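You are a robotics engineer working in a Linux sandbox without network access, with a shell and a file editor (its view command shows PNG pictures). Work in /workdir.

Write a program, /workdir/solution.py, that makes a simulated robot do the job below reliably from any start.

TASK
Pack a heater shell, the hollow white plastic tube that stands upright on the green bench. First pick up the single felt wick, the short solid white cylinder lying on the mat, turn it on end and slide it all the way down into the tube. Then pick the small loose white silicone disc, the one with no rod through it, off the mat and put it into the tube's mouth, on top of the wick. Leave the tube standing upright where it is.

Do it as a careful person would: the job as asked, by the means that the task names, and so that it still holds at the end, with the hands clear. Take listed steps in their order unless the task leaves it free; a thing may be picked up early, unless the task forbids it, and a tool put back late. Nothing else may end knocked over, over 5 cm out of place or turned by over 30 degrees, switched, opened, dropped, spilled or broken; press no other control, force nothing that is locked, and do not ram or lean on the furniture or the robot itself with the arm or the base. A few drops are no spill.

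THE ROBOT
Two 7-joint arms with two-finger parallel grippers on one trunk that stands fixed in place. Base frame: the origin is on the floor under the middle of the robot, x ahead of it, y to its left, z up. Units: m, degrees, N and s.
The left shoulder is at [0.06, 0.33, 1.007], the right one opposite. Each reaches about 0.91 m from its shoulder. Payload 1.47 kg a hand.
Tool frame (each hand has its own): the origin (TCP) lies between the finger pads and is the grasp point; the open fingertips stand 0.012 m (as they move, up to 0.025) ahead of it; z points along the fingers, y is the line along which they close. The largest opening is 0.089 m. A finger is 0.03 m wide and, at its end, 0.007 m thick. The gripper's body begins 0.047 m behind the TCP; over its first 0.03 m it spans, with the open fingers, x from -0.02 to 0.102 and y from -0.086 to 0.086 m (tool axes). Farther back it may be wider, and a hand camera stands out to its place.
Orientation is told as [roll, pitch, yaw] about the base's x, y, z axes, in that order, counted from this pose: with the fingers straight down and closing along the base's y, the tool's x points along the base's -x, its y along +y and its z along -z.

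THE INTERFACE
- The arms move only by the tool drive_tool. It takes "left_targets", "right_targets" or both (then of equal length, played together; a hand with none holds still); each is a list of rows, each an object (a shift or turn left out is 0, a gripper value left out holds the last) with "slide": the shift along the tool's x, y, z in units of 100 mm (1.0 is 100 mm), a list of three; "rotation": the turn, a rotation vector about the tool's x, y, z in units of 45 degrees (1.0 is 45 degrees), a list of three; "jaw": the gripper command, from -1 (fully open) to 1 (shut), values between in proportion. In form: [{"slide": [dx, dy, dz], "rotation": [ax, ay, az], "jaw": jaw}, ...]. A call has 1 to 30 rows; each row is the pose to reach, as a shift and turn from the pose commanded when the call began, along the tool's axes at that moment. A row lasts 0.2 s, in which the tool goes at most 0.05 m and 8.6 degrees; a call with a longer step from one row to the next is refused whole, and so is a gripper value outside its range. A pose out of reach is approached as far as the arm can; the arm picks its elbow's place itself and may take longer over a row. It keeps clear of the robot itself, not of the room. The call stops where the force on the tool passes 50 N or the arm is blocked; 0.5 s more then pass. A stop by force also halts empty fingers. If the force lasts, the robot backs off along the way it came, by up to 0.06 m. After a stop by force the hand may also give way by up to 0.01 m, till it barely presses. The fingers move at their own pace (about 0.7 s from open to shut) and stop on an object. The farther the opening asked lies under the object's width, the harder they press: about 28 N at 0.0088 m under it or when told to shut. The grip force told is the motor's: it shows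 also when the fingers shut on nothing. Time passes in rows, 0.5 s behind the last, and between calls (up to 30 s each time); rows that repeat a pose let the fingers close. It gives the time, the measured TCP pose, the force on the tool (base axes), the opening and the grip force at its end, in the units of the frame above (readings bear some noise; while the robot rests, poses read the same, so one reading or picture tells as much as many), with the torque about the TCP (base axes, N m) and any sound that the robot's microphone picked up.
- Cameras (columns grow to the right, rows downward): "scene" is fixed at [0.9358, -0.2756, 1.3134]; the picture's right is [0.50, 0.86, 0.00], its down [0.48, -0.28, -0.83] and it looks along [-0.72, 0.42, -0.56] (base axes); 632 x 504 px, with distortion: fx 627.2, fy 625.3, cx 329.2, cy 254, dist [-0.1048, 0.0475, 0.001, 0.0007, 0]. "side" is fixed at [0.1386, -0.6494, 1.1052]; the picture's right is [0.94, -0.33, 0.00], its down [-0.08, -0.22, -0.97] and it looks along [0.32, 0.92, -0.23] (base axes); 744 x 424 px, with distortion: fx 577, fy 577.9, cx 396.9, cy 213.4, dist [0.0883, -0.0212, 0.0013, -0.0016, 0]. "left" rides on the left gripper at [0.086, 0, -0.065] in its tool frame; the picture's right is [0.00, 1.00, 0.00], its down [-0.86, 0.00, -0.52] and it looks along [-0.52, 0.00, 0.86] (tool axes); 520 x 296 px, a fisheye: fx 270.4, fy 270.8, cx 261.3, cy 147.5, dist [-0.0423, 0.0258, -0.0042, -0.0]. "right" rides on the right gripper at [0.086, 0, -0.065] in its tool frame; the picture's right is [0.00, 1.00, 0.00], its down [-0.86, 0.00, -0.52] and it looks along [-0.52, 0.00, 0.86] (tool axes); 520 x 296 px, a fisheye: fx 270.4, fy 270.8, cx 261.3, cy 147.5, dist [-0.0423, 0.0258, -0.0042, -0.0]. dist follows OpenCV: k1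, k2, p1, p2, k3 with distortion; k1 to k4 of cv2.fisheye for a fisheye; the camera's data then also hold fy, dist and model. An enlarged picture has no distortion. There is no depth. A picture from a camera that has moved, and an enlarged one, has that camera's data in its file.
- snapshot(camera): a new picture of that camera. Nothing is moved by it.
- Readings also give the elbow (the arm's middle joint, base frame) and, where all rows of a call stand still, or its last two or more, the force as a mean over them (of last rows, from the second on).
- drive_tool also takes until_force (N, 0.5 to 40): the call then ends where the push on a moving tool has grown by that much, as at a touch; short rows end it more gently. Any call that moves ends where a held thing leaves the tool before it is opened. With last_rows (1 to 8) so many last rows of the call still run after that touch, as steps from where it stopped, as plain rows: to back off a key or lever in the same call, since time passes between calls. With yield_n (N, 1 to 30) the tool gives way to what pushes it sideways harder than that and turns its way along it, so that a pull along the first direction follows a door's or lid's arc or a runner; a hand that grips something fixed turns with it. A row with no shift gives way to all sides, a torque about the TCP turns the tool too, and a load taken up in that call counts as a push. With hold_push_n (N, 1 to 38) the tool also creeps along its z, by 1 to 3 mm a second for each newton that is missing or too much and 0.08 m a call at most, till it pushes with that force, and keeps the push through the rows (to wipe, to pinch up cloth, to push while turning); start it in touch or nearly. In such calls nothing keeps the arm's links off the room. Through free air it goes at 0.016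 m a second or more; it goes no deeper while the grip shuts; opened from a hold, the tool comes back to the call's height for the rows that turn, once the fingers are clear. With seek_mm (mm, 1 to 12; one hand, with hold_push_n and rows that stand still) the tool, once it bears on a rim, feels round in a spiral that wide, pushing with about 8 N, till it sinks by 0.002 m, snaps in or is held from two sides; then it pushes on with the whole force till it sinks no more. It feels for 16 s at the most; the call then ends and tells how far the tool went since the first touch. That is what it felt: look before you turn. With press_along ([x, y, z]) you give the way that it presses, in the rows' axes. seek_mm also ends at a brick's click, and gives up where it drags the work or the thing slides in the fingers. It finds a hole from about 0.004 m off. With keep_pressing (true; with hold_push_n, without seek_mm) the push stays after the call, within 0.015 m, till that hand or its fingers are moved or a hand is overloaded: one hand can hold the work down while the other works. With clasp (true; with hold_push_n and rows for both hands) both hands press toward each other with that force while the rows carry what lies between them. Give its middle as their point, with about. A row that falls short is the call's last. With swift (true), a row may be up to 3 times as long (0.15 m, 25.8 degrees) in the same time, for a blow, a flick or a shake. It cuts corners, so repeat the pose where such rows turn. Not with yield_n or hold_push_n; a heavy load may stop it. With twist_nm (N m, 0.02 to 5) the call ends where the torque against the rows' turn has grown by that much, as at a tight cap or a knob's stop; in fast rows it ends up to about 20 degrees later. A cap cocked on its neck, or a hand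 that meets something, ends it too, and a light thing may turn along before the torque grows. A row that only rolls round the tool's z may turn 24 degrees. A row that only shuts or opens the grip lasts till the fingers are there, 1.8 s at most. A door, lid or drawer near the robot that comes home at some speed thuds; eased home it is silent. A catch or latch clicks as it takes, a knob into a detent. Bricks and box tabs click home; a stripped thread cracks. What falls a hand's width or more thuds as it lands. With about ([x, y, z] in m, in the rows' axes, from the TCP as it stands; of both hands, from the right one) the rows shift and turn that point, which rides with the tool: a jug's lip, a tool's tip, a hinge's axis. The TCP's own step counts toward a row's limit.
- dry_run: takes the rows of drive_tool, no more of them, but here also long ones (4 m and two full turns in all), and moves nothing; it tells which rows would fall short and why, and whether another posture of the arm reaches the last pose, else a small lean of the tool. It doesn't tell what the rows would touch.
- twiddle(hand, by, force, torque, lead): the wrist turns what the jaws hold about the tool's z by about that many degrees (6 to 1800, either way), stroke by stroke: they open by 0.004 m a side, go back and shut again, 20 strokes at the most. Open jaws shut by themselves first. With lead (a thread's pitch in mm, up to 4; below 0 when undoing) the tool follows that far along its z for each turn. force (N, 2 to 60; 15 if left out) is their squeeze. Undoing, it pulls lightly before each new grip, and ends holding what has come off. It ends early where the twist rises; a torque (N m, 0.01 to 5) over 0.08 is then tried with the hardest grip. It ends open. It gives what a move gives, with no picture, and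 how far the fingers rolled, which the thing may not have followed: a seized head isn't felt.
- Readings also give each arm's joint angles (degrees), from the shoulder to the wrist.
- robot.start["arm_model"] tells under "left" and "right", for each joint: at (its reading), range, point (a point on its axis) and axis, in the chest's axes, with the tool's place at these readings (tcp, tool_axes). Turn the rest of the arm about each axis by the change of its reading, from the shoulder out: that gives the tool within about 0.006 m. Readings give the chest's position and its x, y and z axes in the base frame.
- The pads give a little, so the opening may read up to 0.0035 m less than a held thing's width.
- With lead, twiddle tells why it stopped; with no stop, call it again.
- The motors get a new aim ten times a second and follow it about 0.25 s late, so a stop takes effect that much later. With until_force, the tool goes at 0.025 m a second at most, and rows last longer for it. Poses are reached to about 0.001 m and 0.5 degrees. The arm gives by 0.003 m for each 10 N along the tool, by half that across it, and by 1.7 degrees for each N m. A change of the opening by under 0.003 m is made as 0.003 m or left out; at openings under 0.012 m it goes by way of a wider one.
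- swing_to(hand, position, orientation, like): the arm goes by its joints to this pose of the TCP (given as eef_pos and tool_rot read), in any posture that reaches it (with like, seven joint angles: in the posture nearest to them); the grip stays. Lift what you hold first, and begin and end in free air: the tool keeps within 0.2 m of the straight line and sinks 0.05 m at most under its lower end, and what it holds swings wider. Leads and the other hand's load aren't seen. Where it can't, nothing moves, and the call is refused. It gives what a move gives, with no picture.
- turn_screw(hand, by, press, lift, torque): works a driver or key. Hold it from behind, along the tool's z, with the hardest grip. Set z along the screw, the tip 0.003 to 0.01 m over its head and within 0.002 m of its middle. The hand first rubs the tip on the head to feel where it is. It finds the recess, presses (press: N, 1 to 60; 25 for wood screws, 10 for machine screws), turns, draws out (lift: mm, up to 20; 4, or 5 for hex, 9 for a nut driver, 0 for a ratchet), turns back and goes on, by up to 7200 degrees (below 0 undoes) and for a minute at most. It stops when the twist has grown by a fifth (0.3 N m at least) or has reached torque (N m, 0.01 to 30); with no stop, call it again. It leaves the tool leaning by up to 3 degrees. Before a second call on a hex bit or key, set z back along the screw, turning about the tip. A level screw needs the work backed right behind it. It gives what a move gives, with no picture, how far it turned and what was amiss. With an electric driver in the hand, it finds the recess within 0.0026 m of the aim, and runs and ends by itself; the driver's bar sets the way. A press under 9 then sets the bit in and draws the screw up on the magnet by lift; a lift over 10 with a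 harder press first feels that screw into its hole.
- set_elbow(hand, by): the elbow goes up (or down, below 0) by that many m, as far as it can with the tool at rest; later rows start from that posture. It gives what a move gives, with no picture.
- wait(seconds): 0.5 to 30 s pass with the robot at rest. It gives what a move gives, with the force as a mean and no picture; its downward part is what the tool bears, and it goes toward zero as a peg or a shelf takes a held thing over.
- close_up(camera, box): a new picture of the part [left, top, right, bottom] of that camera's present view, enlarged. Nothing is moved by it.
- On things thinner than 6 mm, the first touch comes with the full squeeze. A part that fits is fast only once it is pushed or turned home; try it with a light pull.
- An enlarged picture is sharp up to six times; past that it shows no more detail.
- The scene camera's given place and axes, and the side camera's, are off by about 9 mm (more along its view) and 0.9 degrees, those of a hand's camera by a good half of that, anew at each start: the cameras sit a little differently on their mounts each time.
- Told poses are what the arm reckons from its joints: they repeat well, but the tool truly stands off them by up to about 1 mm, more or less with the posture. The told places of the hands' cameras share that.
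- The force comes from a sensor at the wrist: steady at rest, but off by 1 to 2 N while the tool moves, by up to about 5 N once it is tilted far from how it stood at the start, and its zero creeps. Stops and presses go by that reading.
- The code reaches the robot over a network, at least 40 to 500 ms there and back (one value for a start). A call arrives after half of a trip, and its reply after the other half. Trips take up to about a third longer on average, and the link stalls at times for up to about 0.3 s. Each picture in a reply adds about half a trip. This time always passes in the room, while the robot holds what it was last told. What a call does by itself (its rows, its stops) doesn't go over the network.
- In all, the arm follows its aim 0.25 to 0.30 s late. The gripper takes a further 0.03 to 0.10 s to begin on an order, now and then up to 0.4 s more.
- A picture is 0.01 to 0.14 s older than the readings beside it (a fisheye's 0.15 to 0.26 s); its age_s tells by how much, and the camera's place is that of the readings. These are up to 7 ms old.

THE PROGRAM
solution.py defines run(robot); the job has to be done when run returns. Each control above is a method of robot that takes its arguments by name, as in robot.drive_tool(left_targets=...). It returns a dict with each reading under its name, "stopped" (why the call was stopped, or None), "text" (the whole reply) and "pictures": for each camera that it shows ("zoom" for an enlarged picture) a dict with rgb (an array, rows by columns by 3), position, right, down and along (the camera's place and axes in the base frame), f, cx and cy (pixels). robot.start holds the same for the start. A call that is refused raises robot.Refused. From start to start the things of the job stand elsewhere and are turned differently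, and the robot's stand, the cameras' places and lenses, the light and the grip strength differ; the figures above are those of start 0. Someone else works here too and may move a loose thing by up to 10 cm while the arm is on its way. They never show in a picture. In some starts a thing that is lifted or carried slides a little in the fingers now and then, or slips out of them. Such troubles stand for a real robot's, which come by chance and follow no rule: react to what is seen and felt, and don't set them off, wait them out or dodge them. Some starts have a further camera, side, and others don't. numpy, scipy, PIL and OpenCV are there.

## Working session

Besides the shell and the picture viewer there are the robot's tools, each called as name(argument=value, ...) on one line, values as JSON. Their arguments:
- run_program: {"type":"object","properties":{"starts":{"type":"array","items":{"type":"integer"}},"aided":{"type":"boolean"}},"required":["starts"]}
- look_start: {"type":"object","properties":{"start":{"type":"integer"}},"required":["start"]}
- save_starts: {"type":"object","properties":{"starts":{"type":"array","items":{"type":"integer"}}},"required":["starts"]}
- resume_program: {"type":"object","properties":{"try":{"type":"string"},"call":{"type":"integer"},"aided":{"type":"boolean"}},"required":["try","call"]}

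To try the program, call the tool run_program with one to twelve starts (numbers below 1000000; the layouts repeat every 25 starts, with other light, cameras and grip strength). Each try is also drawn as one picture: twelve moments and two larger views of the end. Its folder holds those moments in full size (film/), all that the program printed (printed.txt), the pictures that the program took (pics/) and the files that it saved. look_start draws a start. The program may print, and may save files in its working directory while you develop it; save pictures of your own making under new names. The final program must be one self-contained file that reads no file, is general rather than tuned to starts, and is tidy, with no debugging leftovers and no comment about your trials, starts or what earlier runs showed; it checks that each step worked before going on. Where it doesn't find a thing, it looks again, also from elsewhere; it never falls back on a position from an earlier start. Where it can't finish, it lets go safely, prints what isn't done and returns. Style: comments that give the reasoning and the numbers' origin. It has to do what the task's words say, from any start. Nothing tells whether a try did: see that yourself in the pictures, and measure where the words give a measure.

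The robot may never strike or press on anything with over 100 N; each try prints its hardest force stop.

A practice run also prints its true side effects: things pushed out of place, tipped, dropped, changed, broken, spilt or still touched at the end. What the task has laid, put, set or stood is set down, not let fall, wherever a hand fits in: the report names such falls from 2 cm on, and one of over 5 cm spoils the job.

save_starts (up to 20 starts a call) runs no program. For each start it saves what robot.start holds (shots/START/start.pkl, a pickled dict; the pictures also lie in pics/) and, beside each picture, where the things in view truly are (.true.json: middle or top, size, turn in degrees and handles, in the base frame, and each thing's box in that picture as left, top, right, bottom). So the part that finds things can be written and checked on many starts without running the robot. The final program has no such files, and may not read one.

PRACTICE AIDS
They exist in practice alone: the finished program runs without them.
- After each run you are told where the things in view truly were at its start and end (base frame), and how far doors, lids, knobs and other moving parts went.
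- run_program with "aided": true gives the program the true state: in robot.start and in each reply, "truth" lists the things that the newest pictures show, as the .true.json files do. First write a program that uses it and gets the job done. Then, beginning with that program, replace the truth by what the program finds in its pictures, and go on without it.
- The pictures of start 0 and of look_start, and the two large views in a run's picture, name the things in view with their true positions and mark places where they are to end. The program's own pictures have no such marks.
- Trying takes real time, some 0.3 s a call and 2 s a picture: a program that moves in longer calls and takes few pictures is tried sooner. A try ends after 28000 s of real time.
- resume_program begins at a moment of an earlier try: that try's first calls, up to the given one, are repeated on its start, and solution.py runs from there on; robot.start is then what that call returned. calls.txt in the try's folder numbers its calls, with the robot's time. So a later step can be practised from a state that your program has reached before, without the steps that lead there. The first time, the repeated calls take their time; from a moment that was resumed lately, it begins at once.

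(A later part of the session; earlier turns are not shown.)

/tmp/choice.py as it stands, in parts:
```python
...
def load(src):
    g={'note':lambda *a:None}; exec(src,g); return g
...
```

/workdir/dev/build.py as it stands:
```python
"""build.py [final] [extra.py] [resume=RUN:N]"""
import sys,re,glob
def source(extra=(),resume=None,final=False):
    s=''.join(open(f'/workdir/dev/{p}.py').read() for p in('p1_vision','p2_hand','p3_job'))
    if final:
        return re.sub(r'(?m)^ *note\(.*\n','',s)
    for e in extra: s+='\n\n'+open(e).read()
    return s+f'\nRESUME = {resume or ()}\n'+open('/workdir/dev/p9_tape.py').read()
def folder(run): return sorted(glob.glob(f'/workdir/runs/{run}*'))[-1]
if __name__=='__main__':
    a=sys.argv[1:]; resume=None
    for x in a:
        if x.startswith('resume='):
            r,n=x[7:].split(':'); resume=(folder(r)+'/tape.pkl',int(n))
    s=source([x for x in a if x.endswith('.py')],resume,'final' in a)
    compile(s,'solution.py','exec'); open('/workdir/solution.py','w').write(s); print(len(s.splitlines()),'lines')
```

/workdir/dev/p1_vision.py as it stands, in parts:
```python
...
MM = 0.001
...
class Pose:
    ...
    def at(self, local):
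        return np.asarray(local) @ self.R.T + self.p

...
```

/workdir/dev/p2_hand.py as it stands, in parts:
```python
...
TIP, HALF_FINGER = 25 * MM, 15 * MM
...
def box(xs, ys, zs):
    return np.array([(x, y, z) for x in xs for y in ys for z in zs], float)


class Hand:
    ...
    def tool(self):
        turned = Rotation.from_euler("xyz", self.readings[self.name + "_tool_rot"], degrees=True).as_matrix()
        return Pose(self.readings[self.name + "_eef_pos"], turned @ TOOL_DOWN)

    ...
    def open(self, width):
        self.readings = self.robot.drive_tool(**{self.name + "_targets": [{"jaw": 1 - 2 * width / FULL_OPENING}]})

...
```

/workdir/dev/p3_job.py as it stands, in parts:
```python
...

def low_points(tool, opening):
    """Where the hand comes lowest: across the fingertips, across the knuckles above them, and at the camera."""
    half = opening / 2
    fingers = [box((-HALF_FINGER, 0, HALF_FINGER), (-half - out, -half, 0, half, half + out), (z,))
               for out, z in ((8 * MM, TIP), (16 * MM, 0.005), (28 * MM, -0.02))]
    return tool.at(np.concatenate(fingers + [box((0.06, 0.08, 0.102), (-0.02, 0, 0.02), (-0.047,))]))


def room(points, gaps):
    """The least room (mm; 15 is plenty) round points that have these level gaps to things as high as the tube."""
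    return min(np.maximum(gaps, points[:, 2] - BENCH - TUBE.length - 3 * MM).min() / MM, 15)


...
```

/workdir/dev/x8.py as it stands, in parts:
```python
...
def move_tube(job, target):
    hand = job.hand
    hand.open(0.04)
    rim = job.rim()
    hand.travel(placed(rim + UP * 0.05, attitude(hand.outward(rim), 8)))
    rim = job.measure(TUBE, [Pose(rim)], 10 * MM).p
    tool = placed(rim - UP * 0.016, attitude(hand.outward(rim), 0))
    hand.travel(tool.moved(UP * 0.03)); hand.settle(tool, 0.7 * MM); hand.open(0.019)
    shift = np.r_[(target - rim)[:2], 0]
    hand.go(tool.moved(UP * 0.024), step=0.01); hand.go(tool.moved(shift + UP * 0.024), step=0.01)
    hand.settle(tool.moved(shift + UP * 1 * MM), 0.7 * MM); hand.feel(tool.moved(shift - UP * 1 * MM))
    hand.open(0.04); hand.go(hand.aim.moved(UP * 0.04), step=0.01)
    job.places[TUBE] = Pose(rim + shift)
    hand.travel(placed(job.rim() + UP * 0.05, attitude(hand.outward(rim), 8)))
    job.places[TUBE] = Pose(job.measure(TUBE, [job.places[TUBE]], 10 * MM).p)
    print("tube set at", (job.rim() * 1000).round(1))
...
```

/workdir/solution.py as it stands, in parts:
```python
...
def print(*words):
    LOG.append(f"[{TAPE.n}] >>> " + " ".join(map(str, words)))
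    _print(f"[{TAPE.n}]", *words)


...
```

resume_program(try="039_start453", call=143)

```text
start 453: the program ran to its end; ended at 624 s after 301 calls; force stops 0; side effects: none; picture: runs/049_start453/film.png
truly, at the start (base frame, m): fibre wick middle [0.544, 0.05, 0.758], turned 45.0 degrees; first shell bore top [0.651, 0.085, 0.752], turned -45.0 degrees; plastic shell middle [0.651, 0.085, 0.775], turned -45.0 degrees; sleeve tub lid middle [0.743, 0.247, 0.798], turned -44.0 degrees; sleeve tub middle [0.743, 0.247, 0.775], turned -44.0 degrees
truly, at the end (base frame, m): fibre wick middle [0.629, 0.062, 0.77], turned 174.0 degrees; first shell bore top [0.63, 0.062, 0.752], turned -45.0 degrees; silicone disc middle [0.63, 0.062, 0.791], turned 105.0 degrees
truly, parts that move: middle third small parts cabinet drawer slides from 0 (shut) to 125 (open) mm: 0 at the start, 0 to 0 on the way, 0 at the end; middle right small parts cabinet drawer slides from 0 (shut) to 125 (open) mm: 0 at the start, 0 to 0 on the way, 0 at the end; bottom third small parts cabinet drawer slides from 0 (shut) to 125 (open) mm: 0 at the start, 0 to 0 on the way, 0 at the end; middle second small parts cabinet drawer slides from 0 (shut) to 125 (open) mm: 0 at the start, 0 to 0 on the way, 0 at the end; bottom right small parts cabinet drawer slides from 0 (shut) to 125 (open) mm: 0 at the start, 0 to 0 on the way, 0 at the end; bottom second small parts cabinet drawer slides from 0 (shut) to 125 (open) mm: 0 at the start, 0 to 0 on the way, 0 at the end; top second small parts cabinet drawer slides from 0 (shut) to 125 (open) mm: 0 at the start, 0 to 0 on the way, 0 at the end
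[0] config 33 90 21 290
[58] tube set at [607.  112.4 798.9]
[58] While packing the disc: test
[156] tube set at [630.5  61.3 800.1]
[156] While packing the disc: test
[229] While packing the disc: it does not show how the disc sits in the fingers
[230] While packing the disc: the right arm stopped: stopped in row 13 (right hand): the held thing left the tool; the commanded pose is now the measured one
[300] result True [628.8  61.7 798.9]
[86] lay flat left 7.34 -82.66 [611.9, 79.98, 757.44] [0.99, 0.13, -0.01] crowding 23.01
[190] grip right [100.0, 10.0] 66.97
[203] gripped 17.0 10.9
[207] in hand [-13.91, -0.29, 26.81] 11.16 1.0
[212] in hand [-13.94, -0.3, 26.87] 11.11 0.96
[226] in hand [-13.87, -0.28, 26.78] 11.05 1.0
[229] in hand [-12.0, -0.64, 25.16] 19.49 0.38
[261] grip right [110.0, 10.0] 16.21
[274] gripped 17.7 8.1
[278] in hand [-12.52, -0.35, 24.85] 9.83 1.0
[283] in hand [-12.55, -0.34, 24.88] 9.84 1.0
[289] in hand [-12.49, -0.34, 24.83] 9.74 1.0
[292] in hand [-13.25, -0.33, 25.48] 10.22 0.96
[292] entered 2.6 of 1.88 None off 0.59 [0.5, 0.3, -0.4] squeeze 8.6 8.5
```

resume_program(try="039_start453", call=143)

```text
start 453: the program ran to its end; ended at 506 s after 215 calls; force stops 0; side effects: none; picture: runs/050_start453/film.png
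truly, at the start (base frame, m): fibre wick middle [0.544, 0.05, 0.758], turned 45.0 degrees; first shell bore top [0.651, 0.085, 0.752], turned -45.0 degrees; plastic shell middle [0.651, 0.085, 0.775], turned -45.0 degrees; sleeve tub lid middle [0.743, 0.247, 0.798], turned -44.0 degrees; sleeve tub middle [0.743, 0.247, 0.775], turned -44.0 degrees
truly, at the end (base frame, m): fibre wick middle [0.609, 0.1, 0.77], turned -175.0 degrees; first shell bore top [0.609, 0.101, 0.752], turned -36.0 degrees; silicone disc middle [0.609, 0.1, 0.791], turned 164.0 degrees
truly, parts that move: middle third small parts cabinet drawer slides from 0 (shut) to 125 (open) mm: 0 at the start, 0 to 0 on the way, 0 at the end; middle right small parts cabinet drawer slides from 0 (shut) to 125 (open) mm: 0 at the start, 0 to 0 on the way, 0 at the end; bottom third small parts cabinet drawer slides from 0 (shut) to 125 (open) mm: 0 at the start, 0 to 0 on the way, 0 at the end; top third small parts cabinet drawer slides from 0 (shut) to 125 (open) mm: 0 at the start, 0 to 0 on the way, 0 at the end; middle second small parts cabinet drawer slides from 0 (shut) to 125 (open) mm: 0 at the start, 0 to 0 on the way, 0 at the end; bottom right small parts cabinet drawer slides from 0 (shut) to 125 (open) mm: 0 at the start, 0 to 0 on the way, 0 at the end; bottom second small parts cabinet drawer slides from 0 (shut) to 125 (open) mm: 0 at the start, 0 to 0 on the way, 0 at the end
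[0] config 34 -45 24 70
[64] tube set at [638.9  59.3 799.2]
[64] While packing the disc: test
[140] tube set at [608.1 100.5 799.2]
[140] While packing the disc: test
[214] result True [608.2 100.6 798.8]
[89] lay flat right -173.11 -263.11 [610.31, 79.67, 758.05] [0.99, 0.12, -0.0] crowding 27.82
[171] grip right [-100.0, 10.0] 65.04
[185] gripped 17.7 10.4
[190] in hand [-12.5, -0.29, 24.43] 10.33 0.93
[195] in hand [-12.53, -0.31, 24.5] 10.15 0.87
[203] in hand [-12.42, -0.28, 24.38] 10.15 0.91
[206] in hand [-12.51, -0.31, 24.48] 10.14 0.87
[206] entered 1.26 of 1.61 None off 0.05 [0.8, 0.4, -0.5] squeeze 11.2 16.1
```

```bash
cd /workdir && python3 - <<'E'
p='dev/p3_job.py'; s=open(p).read()
a=s.index("def low_points"); b=s.index("def room(")
s=s[:a]+'''def low_points(tool, opening):
    """Where the hand comes lowest: across the fingertips, across the knuckles above them, and at the camera.

    The points lie so close that the tube cannot stand unnoticed between them."""
    fingers = [box(np.linspace(-1, 1, 7) * HALF_FINGER, np.linspace(-1, 1, 19) * (opening / 2 + thickness), (z,))
               for thickness, z in ((8 * MM, TIP), (16 * MM, 0.005), (28 * MM, -0.02))]
    return tool.at(np.concatenate(fingers + [box((0.06, 0.08, 0.102), (-0.02, 0, 0.02), (-0.047,))]))


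'''+s[b:]
open(p,'w').write(s)
E
time python3 /tmp/choice.py | grep -c CHANGED; sed -i 's/attitude(hand.outward(rim), 0))/attitude(hand.outward(rim), 10))/' dev/x8.py; echo '[[0,0,22,30],[34,45,21,350]]' > /tmp/todo.json; python3 dev/build.py dev/x8.py
```

```text
0
1284 lines
real	0m4.793s
user	0m4.358s
sys	0m0.347s
```

resume_program(try="039_start453", call=143)

```text
start 453: the program ran to its end; ended at 541 s after 236 calls; force stops 0; side effects: none; picture: runs/051_start453/film.png
truly, at the start (base frame, m): fibre wick middle [0.544, 0.05, 0.758], turned 45.0 degrees; first shell bore top [0.651, 0.085, 0.752], turned -45.0 degrees; plastic shell middle [0.651, 0.085, 0.775], turned -45.0 degrees; sleeve tub lid middle [0.743, 0.247, 0.798], turned -44.0 degrees; sleeve tub middle [0.743, 0.247, 0.775], turned -44.0 degrees
truly, at the end (base frame, m): fibre wick middle [0.618, 0.09, 0.77], turned 171.0 degrees; first shell bore top [0.618, 0.09, 0.752], turned -44.0 degrees; silicone disc middle [0.618, 0.09, 0.791], turned 139.0 degrees
truly, parts that move: middle third small parts cabinet drawer slides from 0 (shut) to 125 (open) mm: 0 at the start, 0 to 0 on the way, 0 at the end; middle right small parts cabinet drawer slides from 0 (shut) to 125 (open) mm: 0 at the start, 0 to 0 on the way, 0 at the end; bottom third small parts cabinet drawer slides from 0 (shut) to 125 (open) mm: 0 at the start, 0 to 0 on the way, 0 at the end; top third small parts cabinet drawer slides from 0 (shut) to 125 (open) mm: 0 at the start, 0 to 0 on the way, 0 at the end; middle second small parts cabinet drawer slides from 0 (shut) to 125 (open) mm: 0 at the start, 0 to 0 on the way, 0 at the end; bottom right small parts cabinet drawer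 slides from 0 (shut) to 125 (open) mm: 0 at the start, 0 to 0 on the way, 0 at the end; bottom second small parts cabinet drawer slides from 0 (shut) to 125 (open) mm: 0 at the start, 0 to 0 on the way, 0 at the end
[0] config 0 0 22 30
[93] tube set at [617.6  89.6 800. ]
[93] While packing the disc: test
[159] While packing the disc: the left arm stopped: stopped in row 19 (left hand): the held thing left the tool; the commanded pose is now the measured one
[235] result True [617.3  89.9 799. ]
[40] lay flat right -171.96 -261.96 [610.34, 79.97, 758.17] [0.99, 0.14, 0.0] crowding 25.72
[143] grip left [-150.0, 10.0] 64.85
[157] gripped 17.7 8.0
[193] grip right [40.0, 20.0] 0.06
[206] gripped 17.7 10.4
[210] in hand [-12.2, -0.06, 24.06] 20.35 1.0
[215] in hand [-12.25, -0.05, 24.11] 20.38 1.0
[223] in hand [-12.03, -0.06, 23.92] 20.21 1.0
[226] in hand [-12.14, -0.06, 23.99] 20.72 1.0
[226] entered 0.24 of 0.04 None off 0.21 [0.7, 0.6, 1.3] squeeze 10.8 10.9
```

resume_program(try="039_start453", call=143)

```text
start 453: the program ran to its end; ended at 580 s after 268 calls; force stops 0; side effects: none; picture: runs/052_start453/film.png
truly, at the start (base frame, m): fibre wick middle [0.544, 0.05, 0.758], turned 45.0 degrees; first shell bore top [0.651, 0.085, 0.752], turned -45.0 degrees; plastic shell middle [0.651, 0.085, 0.775], turned -45.0 degrees; sleeve tub lid middle [0.743, 0.247, 0.798], turned -44.0 degrees; sleeve tub middle [0.743, 0.247, 0.775], turned -44.0 degrees
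truly, at the end (base frame, m): fibre wick middle [0.62, 0.076, 0.77], turned 172.0 degrees; first shell bore top [0.621, 0.076, 0.752], turned -45.0 degrees; silicone disc middle [0.621, 0.076, 0.791], turned -109.0 degrees
truly, parts that move: middle third small parts cabinet drawer slides from 0 (shut) to 125 (open) mm: 0 at the start, 0 to 0 on the way, 0 at the end; middle right small parts cabinet drawer slides from 0 (shut) to 125 (open) mm: 0 at the start, 0 to 0 on the way, 0 at the end; bottom third small parts cabinet drawer slides from 0 (shut) to 125 (open) mm: 0 at the start, 0 to 0 on the way, 0 at the end; top third small parts cabinet drawer slides from 0 (shut) to 125 (open) mm: 0 at the start, 0 to 0 on the way, 0 at the end; middle second small parts cabinet drawer slides from 0 (shut) to 125 (open) mm: 0 at the start, 0 to 0 on the way, 0 at the end; bottom right small parts cabinet drawer slides from 0 (shut) to 125 (open) mm: 0 at the start, 0 to 0 on the way, 0 at the end; bottom second small parts cabinet drawer slides from 0 (shut) to 125 (open) mm: 0 at the start, 0 to 0 on the way, 0 at the end; top right small parts cabinet drawer slides from 0 (shut) to 125 (open) mm: 0 at the start, 0 to 0 on the way, 0 at the end
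[0] config 34 45 21 350
[58] tube set at [632.4 106.1 799.6]
[58] While packing the disc: test
[138] tube set at [620.   75.8 799.5]
[138] While packing the disc: test
[169] While packing the disc: the disc has been moved
[267] result True [620.3  75.7 799.4]
[86] lay flat right -172.7 -82.7 [612.2, 79.99, 757.56] [0.99, 0.13, -0.01] crowding 32.92
[228] grip right [170.0, 10.0] 74.22
[242] gripped 17.7 10.3
[247] in hand [-13.26, -0.31, 24.1] 10.08 1.0
[252] in hand [-13.17, -0.28, 23.99] 10.12 1.0
[256] in hand [-12.96, -0.32, 23.85] 9.99 1.0
[259] in hand [-12.97, -0.28, 23.82] 10.0 0.96
[259] entered 0.86 of 1.13 None off 0.39 [0.4, 0.2, -0.3] squeeze 10.6 16.1
```

```bash
cd /workdir; grep -l "by its faces" runs/*/log.txt; for f in $(grep -l "by its faces" runs/*/log.txt | tail -3); do echo == $f; grep -nE "lay flat|by its faces|askew|>>>" $f | cut -c1-170 | head -12; done
```

```text
runs/015_start61/log.txt
runs/025_start61/log.txt
== runs/015_start61/log.txt
9:[21] askew [0.16, 0.64, -3.48] 89.22 -44.68 1.0
12:[26] askew [0.22, 1.03, -3.03] 79.89 130.4 0.92
15:[31] askew [0.07, 0.6, -3.52] 90.75 -45.34 0.98
18:[36] askew [0.17, 0.61, -3.47] 89.22 -44.76 1.0
20:[43] by its faces right 5.5 9.6
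== runs/025_start61/log.txt
3:[6] askew [0.15, 0.7, -3.43] 89.37 -44.46 1.0
6:[11] askew [0.22, 1.0, -3.03] 79.9 130.43 0.94
9:[16] askew [0.07, 0.59, -3.46] 90.62 -45.06 0.98
12:[21] askew [0.14, 0.71, -3.42] 90.64 135.46 1.0
13:[21] lay flat right 135.54 45.54 [615.47, 49.92, 796.37] [0.71, -0.7, 0.01]
15:[28] by its faces 5.1 10.1
18:[39] askew [0.94, -0.19, -3.65] 53.46 -124.27 0.23
21:[44] askew [2.71, -0.2, -3.78] 41.2 -154.37 0.34
24:[49] askew [1.73, -2.02, -3.72] 45.0 153.69 0.56
27:[54] askew [0.79, -0.21, -3.61] 53.81 -125.64 0.25
50:[104] >>> True
```

```bash
cd /workdir && ls -d runs/01[0-5]_start61 runs/02[0-5]_start61; head -3 runs/025_start61/calls.txt; sed -n '/^RESUME/,/^# ----/p' runs/025_start61/solution.py | head -3; grep -n "test only" -A 24 runs/025_start61/solution.py | head -40; head -3 runs/025_start61/printed.txt; for r in $(ls -d runs/01[0-5]_start61); do echo $r $(head -1 $r/calls.txt) ... $(tail -1 $r/calls.txt); done
```

```text
runs/014_start61
runs/015_start61
runs/020_start61
runs/021_start61
runs/022_start61
runs/023_start61
runs/024_start61
runs/025_start61
1 2.8 s drive_tool
2 5.6 s drive_tool
3 9.8 s drive_tool
RESUME = ('/workdir/runs/014_start61/tape.pkl', 0)


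[104] True
runs/014_start61 1 2.8 s drive_tool ... 503 740.1 s drive_tool
runs/015_start61 1 2.8 s drive_tool ... 171 254.2 s drive_tool
```

```bash
cd /workdir && tail -1 runs/025_start61/calls.txt; python3 - <<'E'
import pickle
t=pickle.load(open('/workdir/runs/025_start61/tape.pkl','rb')); print(len(t),[x[0] for x in t[:8]])
E
grep -n "^def run" -A 16 runs/025_start61/solution.py | sed -n 17,40p; diff <(cut -d' ' -f1,4 runs/025_start61/calls.txt) <(cut -d' ' -f1,4 runs/014_start61/calls.txt) | head -3
```

```text
231 337.0 s drive_tool
106 ['start', 'drive_tool', 'drive_tool', 'drive_tool', 'wait', 'close_up', 'close_up', 'drive_tool']
1067-    job = Job(robot)
1068-    for h in job.hands:
1069-        h.readings = robot.live.start; h.aim = h.tool
1070-    hand = job.hand = job.hands[0]
1071-    hand.mount = hand.told_mount * Pose(np.array([3.08, -5.28, 4.97]) * MM, turn(np.radians([0.62, 0.14, -0.63]))); hand.calibrated = True
1072-    job.places[TUBE] = Pose([0.615, 0.049, 0.8]); job.places[DISC] = Pose([0.543, -0.131, 0.7527]); job.places[WICK] = Pose([0.509, 0.014, 0.7585]); job.lifted = {WICK, DISC}
1073-    print(job.pack(DISC))
1074-    job.hand.park()
1075-
1076-RESUME = ('/workdir/runs/014_start61/tape.pkl', 0)
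1077-
1078-
1079-# ---------------------------------------------------------------- development only
1080-import pickle as _pickle, traceback as _traceback
1081-
1082-
--
1152:def run(robot):
1153-    global TAPE
1154-    TAPE = Tape(robot, *RESUME)
1155-    try:
1156-        _run(TAPE)
1157-    finally:
1158-        if robot:
127,128c127,128
< 127 drive_tool
< 128 drive_tool
```

```bash
cd /workdir && (echo "def run(robot):"; sed -n 1067,1074p runs/025_start61/solution.py) > dev/x9.py && python3 dev/build.py dev/x9.py resume=014_start61:0
```

```text
1246 lines
```

resume_program(try="014_start61", call=126)

```text
start 61: the program ran to its end; ended at 338 s after 106 calls; force stops 0; side effects: none; picture: runs/053_start61/film.png
truly, at the start (base frame, m): fibre wick middle [0.509, 0.014, 0.758], turned 45.0 degrees; first shell bore top [0.615, 0.05, 0.752], turned -45.0 degrees; plastic shell middle [0.615, 0.05, 0.775], turned -45.0 degrees; sleeve tub lid middle [0.707, 0.212, 0.798], turned -44.0 degrees; sleeve tub middle [0.707, 0.212, 0.775], turned -44.0 degrees
truly, at the end (base frame, m): fibre wick middle [0.616, 0.05, 0.77], turned 169.0 degrees; first shell bore top [0.615, 0.05, 0.752], turned -45.0 degrees; silicone disc middle [0.616, 0.049, 0.791], turned -41.0 degrees; top left small parts cabinet drawer middle [0.77, 0.482, 0.984], slid to 0.0 (shut 0.0, open 0.125)
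truly, parts that move: top left small parts cabinet drawer slides from 0 (shut) to 125 (open) mm: 0 at the start, 0 to 0 on the way, 0 at the end; middle third small parts cabinet drawer slides from 0 (shut) to 125 (open) mm: 0 at the start, 0 to 0 on the way, 0 at the end; middle second small parts cabinet drawer slides from 0 (shut) to 125 (open) mm: 0 at the start, 0 to 0 on the way, 0 at the end; bottom third small parts cabinet drawer slides from 0 (shut) to 125 (open) mm: 0 at the start, 0 to 0 on the way, 0 at the end; top third small parts cabinet drawer slides from 0 (shut) to 125 (open) mm: 0 at the start, 0 to 0 on the way, 0 at the end; middle right small parts cabinet drawer slides from 0 (shut) to 125 (open) mm: 0 at the start, 0 to 0 on the way, 0 at the end; bottom second small parts cabinet drawer slides from 0 (shut) to 125 (open) mm: 0 at the start, 0 to 0 on the way, 0 at the end; bottom right small parts cabinet drawer slides from 0 (shut) to 125 (open) mm: 0 at the start, 0 to 0 on the way, 0 at the end
[105] True
```

```bash
cd /workdir && python3 dev/build.py final && awk 'length>120' solution.py | wc -l && (python3 -m pyflakes solution.py 2>/dev/null; grep -nE "note\(|pickle|open\(\"|/workdir|/tmp" solution.py); diff dev/final_v2.py solution.py | grep '^>' ; cp solution.py dev/final_v3.py
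```

```text
1129 lines
0
>     # or the rim, the camera looks down steeply, and the arm reaches farther. Only with little lean
>     # do the fingers' backs stay off the tube when the part lies at its foot.
>     for lean, drawback in ((20, 0.0), (26, 3.0), (33, 8.0), (10, 12.0)):
> def low_points(tool, opening):
>     """Where the hand comes lowest: across the fingertips, across the knuckles above them, and at the camera.
> 
>     The points lie so close that the tube cannot stand unnoticed between them."""
>     fingers = [box(np.linspace(-1, 1, 7) * HALF_FINGER, np.linspace(-1, 1, 19) * (opening / 2 + thickness), (z,))
>                for thickness, z in ((8 * MM, TIP), (16 * MM, 0.005), (28 * MM, -0.02))]
>     return tool.at(np.concatenate(fingers + [box((0.06, 0.08, 0.102), (-0.02, 0, 0.02), (-0.047,))]))
> 
> 
> def room(points, gaps):
>     """The least room (mm; 15 is plenty) round points that have these level gaps to things as high as the tube."""
>     return min(np.maximum(gaps, points[:, 2] - BENCH - TUBE.length - 3 * MM).min() / MM, 15)
> 
> 
>     def crowding(self, tool, opening):
>         """The drawback of coming near the tube. It tips easily, so room round it counts threefold.
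> 
>         The hand's outline is drawn a few millimetres too wide; an overlap of 5 mm would surely be a hit."""
>         points = low_points(tool, opening)
>         clear = room(points, np.linalg.norm((points - self.rim())[:, :2], axis=1) - TUBE.radius)
>         return 3 * (15 - clear) if clear > -5 else np.inf
> 
>         """The grips that this hand can take clear of the tube and then bring to it, as (drawback, tool pose)."""
>             over = over_mouth(hand, part, tool.inverse() * upright, self.rim(), 20 * MM)
>             drawback += self.crowding(tool, 2 * part.radius + SLACK)
>             if spare > 8 * MM and drawback < np.inf:
>         """The grip whose low parts keep farthest from everything else."""
>         gaps = (outside - inside) * Plan.CELL
>             points = low_points(tool, opening)
>             return drawback - room(points, gaps[Plan.cell(points)])
>         # The right hand does the work, unless it would have to stretch or crowd the tube where the left would not.
>             raise Trouble(f"the {part.name} is out of reach or too close to the tube")
>         """Deals with a disc that has fallen on its edge: a fingertip strokes its top over, away from the tube.
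>         away = bearing(disc.axis if disc.axis @ (disc.p - self.rim()) > 0 else -disc.axis)
>         opening = 2 * DISC.radius + SLACK if in_tube else 1 * MM
>         def stance(azimuth):
>             if in_tube:
>                 place = np.r_[disc.p[:2], self.rim()[2] + 0.8 * MM] - heading(azimuth) * 1 * MM
>                 return placed(place, attitude(azimuth, 20), HEEL)
>             # The tube may be close, so the fingers are shut and tipped away from it by as much as they thicken
>             # towards the knuckles. They stand 5 mm off the disc's face and reach 5 mm under its top.
>             place = np.r_[disc.p[:2], BENCH + 14 * MM] - heading(away) * 15 * MM - heading(azimuth) * 4 * MM
>             return placed(place, turn(heading(away + 90) * np.radians(22)) @ attitude(azimuth, 10), HEEL)
>             tool, swivel = stance(azimuth), abs(wrap(azimuth - hand.outward(disc.p)))
>             if hand.spare_reach(tool) < 8 * MM:
>                 return np.inf
>             return (0 if in_tube else self.crowding(tool, opening)) + 8 * (hand is not self.hand) + 0.03 * swivel
>         if drawback((hand, azimuth)) == np.inf:
>             raise Trouble("the disc stands on its edge where no hand gets at it")
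>         hand.open(opening)
>         tool = stance(azimuth)
>         hand.travel(tool.moved(UP * 0.05))
>         if hand.feel(tool.moved(UP * 3 * MM), step=5 * MM):
>             raise Trouble("the fingers came down on something")
>         hand.settle(tool, 1 * MM, 0.4 * MM)
>         # The finger stands up to 12 mm off the disc's face, and 3 mm more take the disc past its point of balance.
```

run_program(starts=[701,729,757,785,813,841,868,894,920,946,973,999])

```text
start 701: the program ran to its end; ended at 198 s after 150 calls; force stops 0; side effects: none; picture: runs/054_start701/film.png
truly, at the start (base frame, m): fibre wick middle [0.509, 0.014, 0.758], turned 45.0 degrees; first shell bore top [0.615, 0.05, 0.752], turned -45.0 degrees; plastic shell middle [0.615, 0.05, 0.775], turned -45.0 degrees; sleeve tub lid middle [0.707, 0.212, 0.798], turned -44.0 degrees; sleeve tub middle [0.707, 0.212, 0.775], turned -44.0 degrees
truly, at the end (base frame, m): fibre wick middle [0.615, 0.05, 0.77], turned 170.0 degrees; first shell bore top [0.615, 0.05, 0.752], turned -45.0 degrees; silicone disc middle [0.615, 0.05, 0.791], turned -10.0 degrees; top left small parts cabinet drawer middle [0.77, 0.482, 0.984], slid to 0.0 (shut 0.0, open 0.125)
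truly, parts that move: top left small parts cabinet drawer slides from 0 (shut) to 125 (open) mm: 0 at the start, 0 to 0 on the way, 0 at the end; middle third small parts cabinet drawer slides from 0 (shut) to 125 (open) mm: 0 at the start, 0 to 0 on the way, 0 at the end; middle right small parts cabinet drawer slides from 0 (shut) to 125 (open) mm: 0 at the start, 0 to 0 on the way, 0 at the end; bottom third small parts cabinet drawer slides from 0 (shut) to 125 (open) mm: 0 at the start, 0 to 0 on the way, 0 at the end; middle second small parts cabinet drawer slides from 0 (shut) to 125 (open) mm: 0 at the start, 0 to 0 on the way, 0 at the end; top third small parts cabinet drawer slides from 0 (shut) to 125 (open) mm: 0 at the start, 0 to 0 on the way, 0 at the end; bottom second small parts cabinet drawer slides from 0 (shut) to 125 (open) mm: 0 at the start, 0 to 0 on the way, 0 at the end; bottom right small parts cabinet drawer slides from 0 (shut) to 125 (open) mm: 0 at the start, 0 to 0 on the way, 0 at the end
Done: the wick is at the bottom of the tube and the disc lies on it.

start 729: the program ran to its end; ended at 184 s after 124 calls; force stops 0; side effects: none; picture: runs/054_start729/film.png
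truly, at the start (base frame, m): fibre wick middle [0.509, 0.085, 0.758], turned 45.0 degrees; first shell bore top [0.615, 0.12, 0.752], turned -45.0 degrees; plastic shell middle [0.615, 0.12, 0.775], turned -45.0 degrees; sleeve tub lid middle [0.707, 0.283, 0.798], turned -44.0 degrees; sleeve tub middle [0.707, 0.283, 0.775], turned -44.0 degrees
truly, at the end (base frame, m): fibre wick middle [0.615, 0.12, 0.77], turned 170.0 degrees; first shell bore top [0.615, 0.12, 0.752], turned -45.0 degrees; silicone disc middle [0.615, 0.12, 0.791], turned 5.0 degrees
truly, parts that move: middle third small parts cabinet drawer slides from 0 (shut) to 125 (open) mm: 0 at the start, 0 to 0 on the way, 0 at the end; middle right small parts cabinet drawer slides from 0 (shut) to 125 (open) mm: 0 at the start, 0 to 0 on the way, 0 at the end; bottom third small parts cabinet drawer slides from 0 (shut) to 125 (open) mm: 0 at the start, 0 to 0 on the way, 0 at the end; top third small parts cabinet drawer slides from 0 (shut) to 125 (open) mm: 0 at the start, 0 to 0 on the way, 0 at the end; middle second small parts cabinet drawer slides from 0 (shut) to 125 (open) mm: 0 at the start, 0 to 0 on the way, 0 at the end; bottom right small parts cabinet drawer slides from 0 (shut) to 125 (open) mm: 0 at the start, 0 to 0 on the way, 0 at the end
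While packing the disc: it does not show how the disc sits in the fingers
While packing the disc: the right arm stopped: stopped in row 4 (right hand): the held thing left the tool; the commanded pose is now the measured one
Done: the wick is at the bottom of the tube and the disc lies on it.

start 757: the program ran to its end; ended at 174 s after 126 calls; force stops 0; side effects: none; picture: runs/054_start757/film.png
truly, at the start (base frame, m): fibre wick middle [0.544, 0.05, 0.758], turned 45.0 degrees; first shell bore top [0.651, 0.085, 0.752], turned -45.0 degrees; sleeve tub lid middle [0.743, 0.247, 0.798], turned -44.0 degrees; plastic shell middle [0.775, 0.486, 0.869], turned 45.0 degrees; sleeve tub middle [0.743, 0.247, 0.775], turned -44.0 degrees; top left small parts cabinet drawer middle [0.806, 0.517, 0.984], slid to 0.0 (shut 0.0, open 0.125); plastic shell middle [0.651, 0.085, 0.775], turned -45.0 degrees; plastic shell middle [0.796, 0.507, 0.869], turned 49.0 degrees; middle left small parts cabinet drawer middle [0.806, 0.517, 0.887], slid to 0.0 (shut 0.0, open 0.125); top second small parts cabinet drawer middle [0.874, 0.448, 0.984], slid to 0.0 (shut 0.0, open 0.125); plastic shell middle [0.817, 0.529, 0.869], turned 53.0 degrees; middle second small parts cabinet drawer middle [0.874, 0.448, 0.887], slid to 0.0 (shut 0.0, open 0.125); bottom left small parts cabinet drawer middle [0.806, 0.517, 0.79], slid to 0.0 (shut 0.0, open 0.125)
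truly, at the end (base frame, m): fibre wick middle [0.651, 0.085, 0.77], turned -180.0 degrees; first shell bore top [0.651, 0.085, 0.752], turned -45.0 degrees; silicone disc middle [0.651, 0.085, 0.791], turned -91.0 degrees
truly, parts that move: top left small parts cabinet drawer slides from 0 (shut) to 125 (open) mm: 0 at the start, 0 to 0 on the way, 0 at the end; middle left small parts cabinet drawer slides from 0 (shut) to 125 (open) mm: 0 at the start, 0 to 0 on the way, 0 at the end; top second small parts cabinet drawer slides from 0 (shut) to 125 (open) mm: 0 at the start, 0 to 0 on the way, 0 at the end; middle second small parts cabinet drawer slides from 0 (shut) to 125 (open) mm: 0 at the start, 0 to 0 on the way, 0 at the end; bottom left small parts cabinet drawer slides from 0 (shut) to 125 (open) mm: 0 at the start, 0 to 0 on the way, 0 at the end; middle third small parts cabinet drawer slides from 0 (shut) to 125 (open) mm: 0 at the start, 0 to 0 on the way, 0 at the end; middle right small parts cabinet drawer slides from 0 (shut) to 125 (open) mm: 0 at the start, 0 to 0 on the way, 0 at the end; bottom third small parts cabinet drawer slides from 0 (shut) to 125 (open) mm: 0 at the start, 0 to 0 on the way, 0 at the end
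Done: the wick is at the bottom of the tube and the disc lies on it.

start 785: the program ran to its end; ended at 189 s after 140 calls; force stops 0; side effects: none; picture: runs/054_start785/film.png
truly, at the start (base frame, m): fibre wick middle [0.509, 0.014, 0.758], turned 45.0 degrees; first shell bore top [0.615, 0.049, 0.752], turned -45.0 degrees; plastic shell middle [0.615, 0.049, 0.775], turned -45.0 degrees
truly, at the end (base frame, m): fibre wick middle [0.615, 0.05, 0.77], turned 170.0 degrees; first shell bore top [0.615, 0.049, 0.752], turned -45.0 degrees; silicone disc middle [0.615, 0.049, 0.791], turned 49.0 degrees; top left small parts cabinet drawer middle [0.771, 0.481, 0.984], slid to 0.0 (shut 0.0, open 0.125)
truly, parts that move: top left small parts cabinet drawer slides from 0 (shut) to 125 (open) mm: 0 at the start, 0 to 0 on the way, 0 at the end; middle third small parts cabinet drawer slides from 0 (shut) to 125 (open) mm: 0 at the start, 0 to 0 on the way, 0 at the end; bottom third small parts cabinet drawer slides from 0 (shut) to 125 (open) mm: 0 at the start, 0 to 0 on the way, 0 at the end; middle right small parts cabinet drawer slides from 0 (shut) to 125 (open) mm: 0 at the start, 0 to 0 on the way, 0 at the end; middle second small parts cabinet drawer slides from 0 (shut) to 125 (open) mm: 0 at the start, 0 to 0 on the way, 0 at the end; top third small parts cabinet drawer slides from 0 (shut) to 125 (open) mm: 0 at the start, 0 to 0 on the way, 0 at the end; bottom second small parts cabinet drawer slides from 0 (shut) to 125 (open) mm: 0 at the start, 0 to 0 on the way, 0 at the end; bottom right small parts cabinet drawer slides from 0 (shut) to 125 (open) mm: 0 at the start, 0 to 0 on the way, 0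 at the end
Done: the wick is at the bottom of the tube and the disc lies on it.

start 813: the program ran to its end; ended at 208 s after 136 calls; force stops 0; side effects: none; picture: runs/054_start813/film.png
truly, at the start (base frame, m): fibre wick middle [0.438, 0.014, 0.758], turned 45.0 degrees; first shell bore top [0.544, 0.05, 0.752], turned -45.0 degrees; sleeve tub lid middle [0.637, 0.212, 0.798], turned -44.0 degrees; plastic shell middle [0.544, 0.05, 0.775], turned -45.0 degrees; sleeve tub middle [0.637, 0.212, 0.775], turned -44.0 degrees; plastic shell middle [0.669, 0.451, 0.869], turned 45.0 degrees; top left small parts cabinet drawer middle [0.7, 0.482, 0.984], slid to 0.0 (shut 0.0, open 0.125); top second small parts cabinet drawer middle [0.768, 0.413, 0.984], slid to 0.0 (shut 0.0, open 0.125); plastic shell middle [0.69, 0.472, 0.869], turned 49.0 degrees; middle left small parts cabinet drawer middle [0.7, 0.482, 0.887], slid to 0.0 (shut 0.0, open 0.125); middle second small parts cabinet drawer middle [0.768, 0.413, 0.887], slid to 0.0 (shut 0.0, open 0.125); insulating sleeve middle [0.806, 0.314, 0.861], turned 45.0 degrees; top third small parts cabinet drawer middle [0.837, 0.344, 0.984], slid to 0.0 (shut 0.0, open 0.125)
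truly, at the end (base frame, m): fibre wick middle [0.544, 0.05, 0.77], turned 173.0 degrees; first shell bore top [0.544, 0.05, 0.752], turned -45.0 degrees; silicone disc middle [0.544, 0.05, 0.791], turned 22.0 degrees; top left small parts cabinet drawer middle [0.7, 0.482, 0.984], slid to 0.0 (shut 0.0, open 0.125); plastic shell middle [0.669, 0.451, 0.869], turned 45.0 degrees; plastic shell middle [0.69, 0.472, 0.869], turned 49.0 degrees; middle left small parts cabinet drawer middle [0.7, 0.482, 0.887], slid to 0.0 (shut 0.0, open 0.125); top second small parts cabinet drawer middle [0.768, 0.413, 0.984], slid to 0.0 (shut 0.0, open 0.125); plastic shell middle [0.711, 0.493, 0.869], turned 53.0 degrees
truly, parts that move: top left small parts cabinet drawer slides from 0 (shut) to 125 (open) mm: 0 at the start, 0 to 0 on the way, 0 at the end; top second small parts cabinet drawer slides from 0 (shut) to 125 (open) mm: 0 at the start, 0 to 0 on the way, 0 at the end; middle left small parts cabinet drawer slides from 0 (shut) to 125 (open) mm: 0 at the start, 0 to 0 on the way, 0 at the end; middle second small parts cabinet drawer slides from 0 (shut) to 125 (open) mm: 0 at the start, 0 to 0 on the way, 0 at the end; top third small parts cabinet drawer slides from 0 (shut) to 125 (open) mm: 0 at the start, 0 to 0 on the way, 0 at the end; middle third small parts cabinet drawer slides from 0 (shut) to 125 (open) mm: 0 at the start, 0 to 0 on the way, 0 at the end; bottom third small parts cabinet drawer slides from 0 (shut) to 125 (open) mm: 0 at the start, 0 to 0 on the way, 0 at the end
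Done: the wick is at the bottom of the tube and the disc lies on it.

start 841: the program ran to its end; ended at 191 s after 136 calls; force stops 0; side effects: none; picture: runs/054_start841/film.png
truly, at the start (base frame, m): fibre wick middle [0.509, 0.014, 0.758], turned 45.0 degrees; first shell bore top [0.615, 0.05, 0.752], turned -45.0 degrees; plastic shell middle [0.615, 0.05, 0.775], turned -45.0 degrees
truly, at the end (base frame, m): fibre wick middle [0.615, 0.05, 0.77], turned 174.0 degrees; first shell bore top [0.615, 0.05, 0.752], turned -45.0 degrees; silicone disc middle [0.616, 0.049, 0.791], turned -46.0 degrees; top left small parts cabinet drawer middle [0.77, 0.482, 0.984], slid to 0.0 (shut 0.0, open 0.125)
truly, parts that move: top left small parts cabinet drawer slides from 0 (shut) to 125 (open) mm: 0 at the start, 0 to 0 on the way, 0 at the end; middle third small parts cabinet drawer slides from 0 (shut) to 125 (open) mm: 0 at the start, 0 to 0 on the way, 0 at the end; bottom third small parts cabinet drawer slides from 0 (shut) to 125 (open) mm: 0 at the start, 0 to 0 on the way, 0 at the end; middle second small parts cabinet drawer slides from 0 (shut) to 125 (open) mm: 0 at the start, 0 to 0 on the way, 0 at the end; middle right small parts cabinet drawer slides from 0 (shut) to 125 (open) mm: 0 at the start, 0 to 0 on the way, 0 at the end; top third small parts cabinet drawer slides from 0 (shut) to 125 (open) mm: 0 at the start, 0 to 0 on the way, 0 at the end; bottom second small parts cabinet drawer slides from 0 (shut) to 125 (open) mm: 0 at the start, 0 to 0 on the way, 0 at the end; bottom right small parts cabinet drawer slides from 0 (shut) to 125 (open) mm: 0 at the start, 0 to 0 on the way, 0 at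 the end
Done: the wick is at the bottom of the tube and the disc lies on it.

start 868: the program ran to its end; ended at 168 s after 124 calls; force stops 0; side effects: none; picture: runs/054_start868/film.png
truly, at the start (base frame, m): fibre wick middle [0.509, -0.056, 0.758], turned 45.0 degrees; first shell bore top [0.615, -0.021, 0.752], turned -45.0 degrees; plastic shell middle [0.615, -0.021, 0.775], turned -45.0 degrees
truly, at the end (base frame, m): fibre wick middle [0.615, -0.02, 0.77], turned 164.0 degrees; first shell bore top [0.615, -0.021, 0.752], turned -45.0 degrees; silicone disc middle [0.615, -0.02, 0.791], turned -54.0 degrees; top left small parts cabinet drawer middle [0.77, 0.411, 0.984], slid to 0.0 (shut 0.0, open 0.125)
truly, parts that move: top left small parts cabinet drawer slides from 0 (shut) to 125 (open) mm: 0 at the start, 0 to 0 on the way, 0 at the end; middle third small parts cabinet drawer slides from 0 (shut) to 125 (open) mm: 0 at the start, 0 to 0 on the way, 0 at the end; middle right small parts cabinet drawer slides from 0 (shut) to 125 (open) mm: 0 at the start, 0 to 0 on the way, 0 at the end; bottom third small parts cabinet drawer slides from 0 (shut) to 125 (open) mm: 0 at the start, 0 to 0 on the way, 0 at the end; top third small parts cabinet drawer slides from 0 (shut) to 125 (open) mm: 0 at the start, 0 to 0 on the way, 0 at the end; middle second small parts cabinet drawer slides from 0 (shut) to 125 (open) mm: 0 at the start, 0 to 0 on the way, 0 at the end; bottom second small parts cabinet drawer slides from 0 (shut) to 125 (open) mm: 0 at the start, 0 to 0 on the way, 0 at the end; bottom right small parts cabinet drawer slides from 0 (shut) to 125 (open) mm: 0 at the start, 0 to 0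 on the way, 0 at the end
Done: the wick is at the bottom of the tube and the disc lies on it.

start 894: the program ran to its end; ended at 193 s after 131 calls; force stops 0; side effects: none; picture: runs/054_start894/film.png
truly, at the start (base frame, m): fibre wick middle [0.509, 0.014, 0.758], turned 45.0 degrees; first shell bore top [0.615, 0.05, 0.752], turned -45.0 degrees; plastic shell middle [0.615, 0.05, 0.775], turned -45.0 degrees
truly, at the end (base frame, m): fibre wick middle [0.615, 0.05, 0.77], turned 7.0 degrees; first shell bore top [0.615, 0.05, 0.752], turned -45.0 degrees; silicone disc middle [0.615, 0.049, 0.791], turned 110.0 degrees
truly, parts that move: top left small parts cabinet drawer slides from 0 (shut) to 125 (open) mm: 0 at the start, 0 to 0 on the way, 0 at the end; middle third small parts cabinet drawer slides from 0 (shut) to 125 (open) mm: 0 at the start, 0 to 0 on the way, 0 at the end; middle second small parts cabinet drawer slides from 0 (shut) to 125 (open) mm: 0 at the start, 0 to 0 on the way, 0 at the end; bottom third small parts cabinet drawer slides from 0 (shut) to 125 (open) mm: 0 at the start, 0 to 0 on the way, 0 at the end; top third small parts cabinet drawer slides from 0 (shut) to 125 (open) mm: 0 at the start, 0 to 0 on the way, 0 at the end; middle right small parts cabinet drawer slides from 0 (shut) to 125 (open) mm: 0 at the start, 0 to 0 on the way, 0 at the end; bottom second small parts cabinet drawer slides from 0 (shut) to 125 (open) mm: 0 at the start, 0 to 0 on the way, 0 at the end; bottom right small parts cabinet drawer slides from 0 (shut) to 125 (open) mm: 0 at the start, 0 to 0 on the way, 0 at the end
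Done: the wick is at the bottom of the tube and the disc lies on it.

start 920: the program ran to its end; ended at 158 s after 136 calls; force stops 0; side effects: none; picture: runs/054_start920/film.png
truly, at the start (base frame, m): fibre wick middle [0.474, 0.049, 0.758], turned 45.0 degrees; first shell bore top [0.58, 0.085, 0.752], turned -45.0 degrees; plastic shell middle [0.58, 0.085, 0.775], turned -45.0 degrees; sleeve tub lid middle [0.672, 0.247, 0.798], turned -44.0 degrees; sleeve tub middle [0.672, 0.247, 0.775], turned -44.0 degrees; plastic shell middle [0.704, 0.486, 0.869], turned 45.0 degrees; top left small parts cabinet drawer middle [0.735, 0.517, 0.984], slid to 0.0 (shut 0.0, open 0.125)
truly, at the end (base frame, m): fibre wick middle [0.579, 0.084, 0.77], turned -179.0 degrees; first shell bore top [0.58, 0.085, 0.752], turned -45.0 degrees; silicone disc middle [0.579, 0.085, 0.791], turned 22.0 degrees; top left small parts cabinet drawer middle [0.735, 0.517, 0.984], slid to 0.0 (shut 0.0, open 0.125); plastic shell middle [0.704, 0.486, 0.869], turned 45.0 degrees
truly, parts that move: top left small parts cabinet drawer slides from 0 (shut) to 125 (open) mm: 0 at the start, 0 to 0 on the way, 0 at the end; middle third small parts cabinet drawer slides from 0 (shut) to 125 (open) mm: 0 at the start, 0 to 0 on the way, 0 at the end; bottom third small parts cabinet drawer slides from 0 (shut) to 125 (open) mm: 0 at the start, 0 to 0 on the way, 0 at the end; middle right small parts cabinet drawer slides from 0 (shut) to 125 (open) mm: 0 at the start, 0 to 0 on the way, 0 at the end; middle second small parts cabinet drawer slides from 0 (shut) to 125 (open) mm: 0 at the start, 0 to 0 on the way, 0 at the end; bottom right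 small parts cabinet drawer slides from 0 (shut) to 125 (open) mm: 0 at the start, 0 to 0 on the way, 0 at the end
Done: the wick is at the bottom of the tube and the disc lies on it.

start 946: the program ran to its end; ended at 163 s after 126 calls; force stops 0; side effects: none; picture: runs/054_start946/film.png
truly, at the start (base frame, m): fibre wick middle [0.474, -0.021, 0.758], turned 45.0 degrees; first shell bore top [0.58, 0.014, 0.752], turned -45.0 degrees; plastic shell middle [0.58, 0.014, 0.775], turned -45.0 degrees; sleeve tub lid middle [0.672, 0.176, 0.798], turned -44.0 degrees; sleeve tub middle [0.672, 0.176, 0.775], turned -44.0 degrees
truly, at the end (base frame, m): fibre wick middle [0.58, 0.014, 0.77], turned 7.0 degrees; first shell bore top [0.58, 0.014, 0.752], turned -45.0 degrees; silicone disc middle [0.58, 0.015, 0.791], turned -76.0 degrees; middle left small parts cabinet drawer middle [0.735, 0.446, 0.887], slid to 0.0 (shut 0.0, open 0.125)
truly, parts that move: top left small parts cabinet drawer slides from 0 (shut) to 125 (open) mm: 0 at the start, 0 to 0 on the way, 0 at the end; middle left small parts cabinet drawer slides from 0 (shut) to 125 (open) mm: 0 at the start, 0 to 0 on the way, 0 at the end; middle third small parts cabinet drawer slides from 0 (shut) to 125 (open) mm: 0 at the start, 0 to 0 on the way, 0 at the end; middle right small parts cabinet drawer slides from 0 (shut) to 125 (open) mm: 0 at the start, 0 to 0 on the way, 0 at the end; bottom third small parts cabinet drawer slides from 0 (shut) to 125 (open) mm: 0 at the start, 0 to 0 on the way, 0 at the end; middle second small parts cabinet drawer slides from 0 (shut) to 125 (open) mm: 0 at the start, 0 to 0 on the way, 0 at the end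; bottom right small parts cabinet drawer slides from 0 (shut) to 125 (open) mm: 0 at the start, 0 to 0 on the way, 0 at the end; bottom second small parts cabinet drawer slides from 0 (shut) to 125 (open) mm: 0 at the start, 0 to 0 on the way, 0 at the end
Done: the wick is at the bottom of the tube and the disc lies on it.

start 973: the program ran to its end; ended at 234 s after 156 calls; force stops 0; side effects: none; picture: runs/054_start973/film.png
truly, at the start (base frame, m): fibre wick middle [0.474, -0.021, 0.758], turned 45.0 degrees; first shell bore top [0.58, 0.014, 0.752], turned -45.0 degrees; silicone disc middle [0.718, -0.166, 0.753], turned -14.0 degrees; sleeve tub lid middle [0.672, 0.176, 0.798], turned -44.0 degrees; plastic shell middle [0.58, 0.014, 0.775], turned -45.0 degrees; sleeve tub middle [0.672, 0.176, 0.775], turned -44.0 degrees; top left small parts cabinet drawer middle [0.735, 0.446, 0.984], slid to 0.0 (shut 0.0, open 0.125); plastic shell middle [0.704, 0.415, 0.869], turned 45.0 degrees; top second small parts cabinet drawer middle [0.804, 0.377, 0.984], slid to 0.0 (shut 0.0, open 0.125); plastic shell middle [0.725, 0.436, 0.869], turned 49.0 degrees
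truly, at the end (base frame, m): fibre wick middle [0.581, 0.014, 0.77], turned 166.0 degrees; first shell bore top [0.581, 0.014, 0.752], turned -45.0 degrees; silicone disc middle [0.581, 0.014, 0.791], turned 7.0 degrees; top left small parts cabinet drawer middle [0.735, 0.446, 0.984], slid to 0.0 (shut 0.0, open 0.125); middle left small parts cabinet drawer middle [0.735, 0.446, 0.887], slid to 0.0 (shut 0.0, open 0.125)
truly, parts that move: top left small parts cabinet drawer slides from 0 (shut) to 125 (open) mm: 0 at the start, 0 to 0 on the way, 0 at the end; top second small parts cabinet drawer slides from 0 (shut) to 125 (open) mm: 0 at the start, 0 to 0 on the way, 0 at the end; middle left small parts cabinet drawer slides from 0 (shut) to 125 (open) mm: 0 at the start, 0 to 0 on the way, 0 at the end; middle third small parts cabinet drawer slides from 0 (shut) to 125 (open) mm: 0 at the start, 0 to 0 on the way, 0 at the end; middle second small parts cabinet drawer slides from 0 (shut) to 125 (open) mm: 0 at the start, 0 to 0 on the way, 0 at the end; bottom third small parts cabinet drawer slides from 0 (shut) to 125 (open) mm: 0 at the start, 0 to 0 on the way, 0 at the end; top third small parts cabinet drawer slides from 0 (shut) to 125 (open) mm: 0 at the start, 0 to 0 on the way, 0 at the end; middle right small parts cabinet drawer slides from 0 (shut) to 125 (open) mm: 0 at the start, 0 to 0 on the way, 0 at the end
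Done: the wick is at the bottom of the tube and the disc lies on it.

start 999: the program ran to its end; ended at 168 s after 141 calls; force stops 0; side effects: none; picture: runs/054_start999/film.png
truly, at the start (base frame, m): fibre wick middle [0.544, 0.049, 0.758], turned 45.0 degrees; first shell bore top [0.651, 0.085, 0.752], turned -45.0 degrees; plastic shell middle [0.651, 0.085, 0.775], turned -45.0 degrees; sleeve tub lid middle [0.743, 0.247, 0.798], turned -44.0 degrees
truly, at the end (base frame, m): fibre wick middle [0.651, 0.085, 0.77], turned 173.0 degrees; first shell bore top [0.65, 0.085, 0.752], turned -45.0 degrees; silicone disc middle [0.651, 0.085, 0.791], turned 137.0 degrees
truly, parts that move: middle third small parts cabinet drawer slides from 0 (shut) to 125 (open) mm: 0 at the start, 0 to 0 on the way, 0 at the end; middle right small parts cabinet drawer slides from 0 (shut) to 125 (open) mm: 0 at the start, 0 to 0 on the way, 0 at the end; bottom third small parts cabinet drawer slides from 0 (shut) to 125 (open) mm: 0 at the start, 0 to 0 on the way, 0 at the end; top third small parts cabinet drawer slides from 0 (shut) to 125 (open) mm: 0 at the start, 0 to 0 on the way, 0 at the end; middle second small parts cabinet drawer slides from 0 (shut) to 125 (open) mm: 0 at the start, 0 to 0 on the way, 0 at the end; bottom right small parts cabinet drawer slides from 0 (shut) to 125 (open) mm: 0 at the start, 0 to 0 on the way, 0 at the end; bottom second small parts cabinet drawer slides from 0 (shut) to 125 (open) mm: 0 at the start, 0 to 0 on the way, 0 at the end; top right small parts cabinet drawer slides from 0 (shut) to 125 (open) mm: 0 at the start, 0 to 0 on the way, 0 at the end
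Done: the wick is at the bottom of the tube and the disc lies on it.
```

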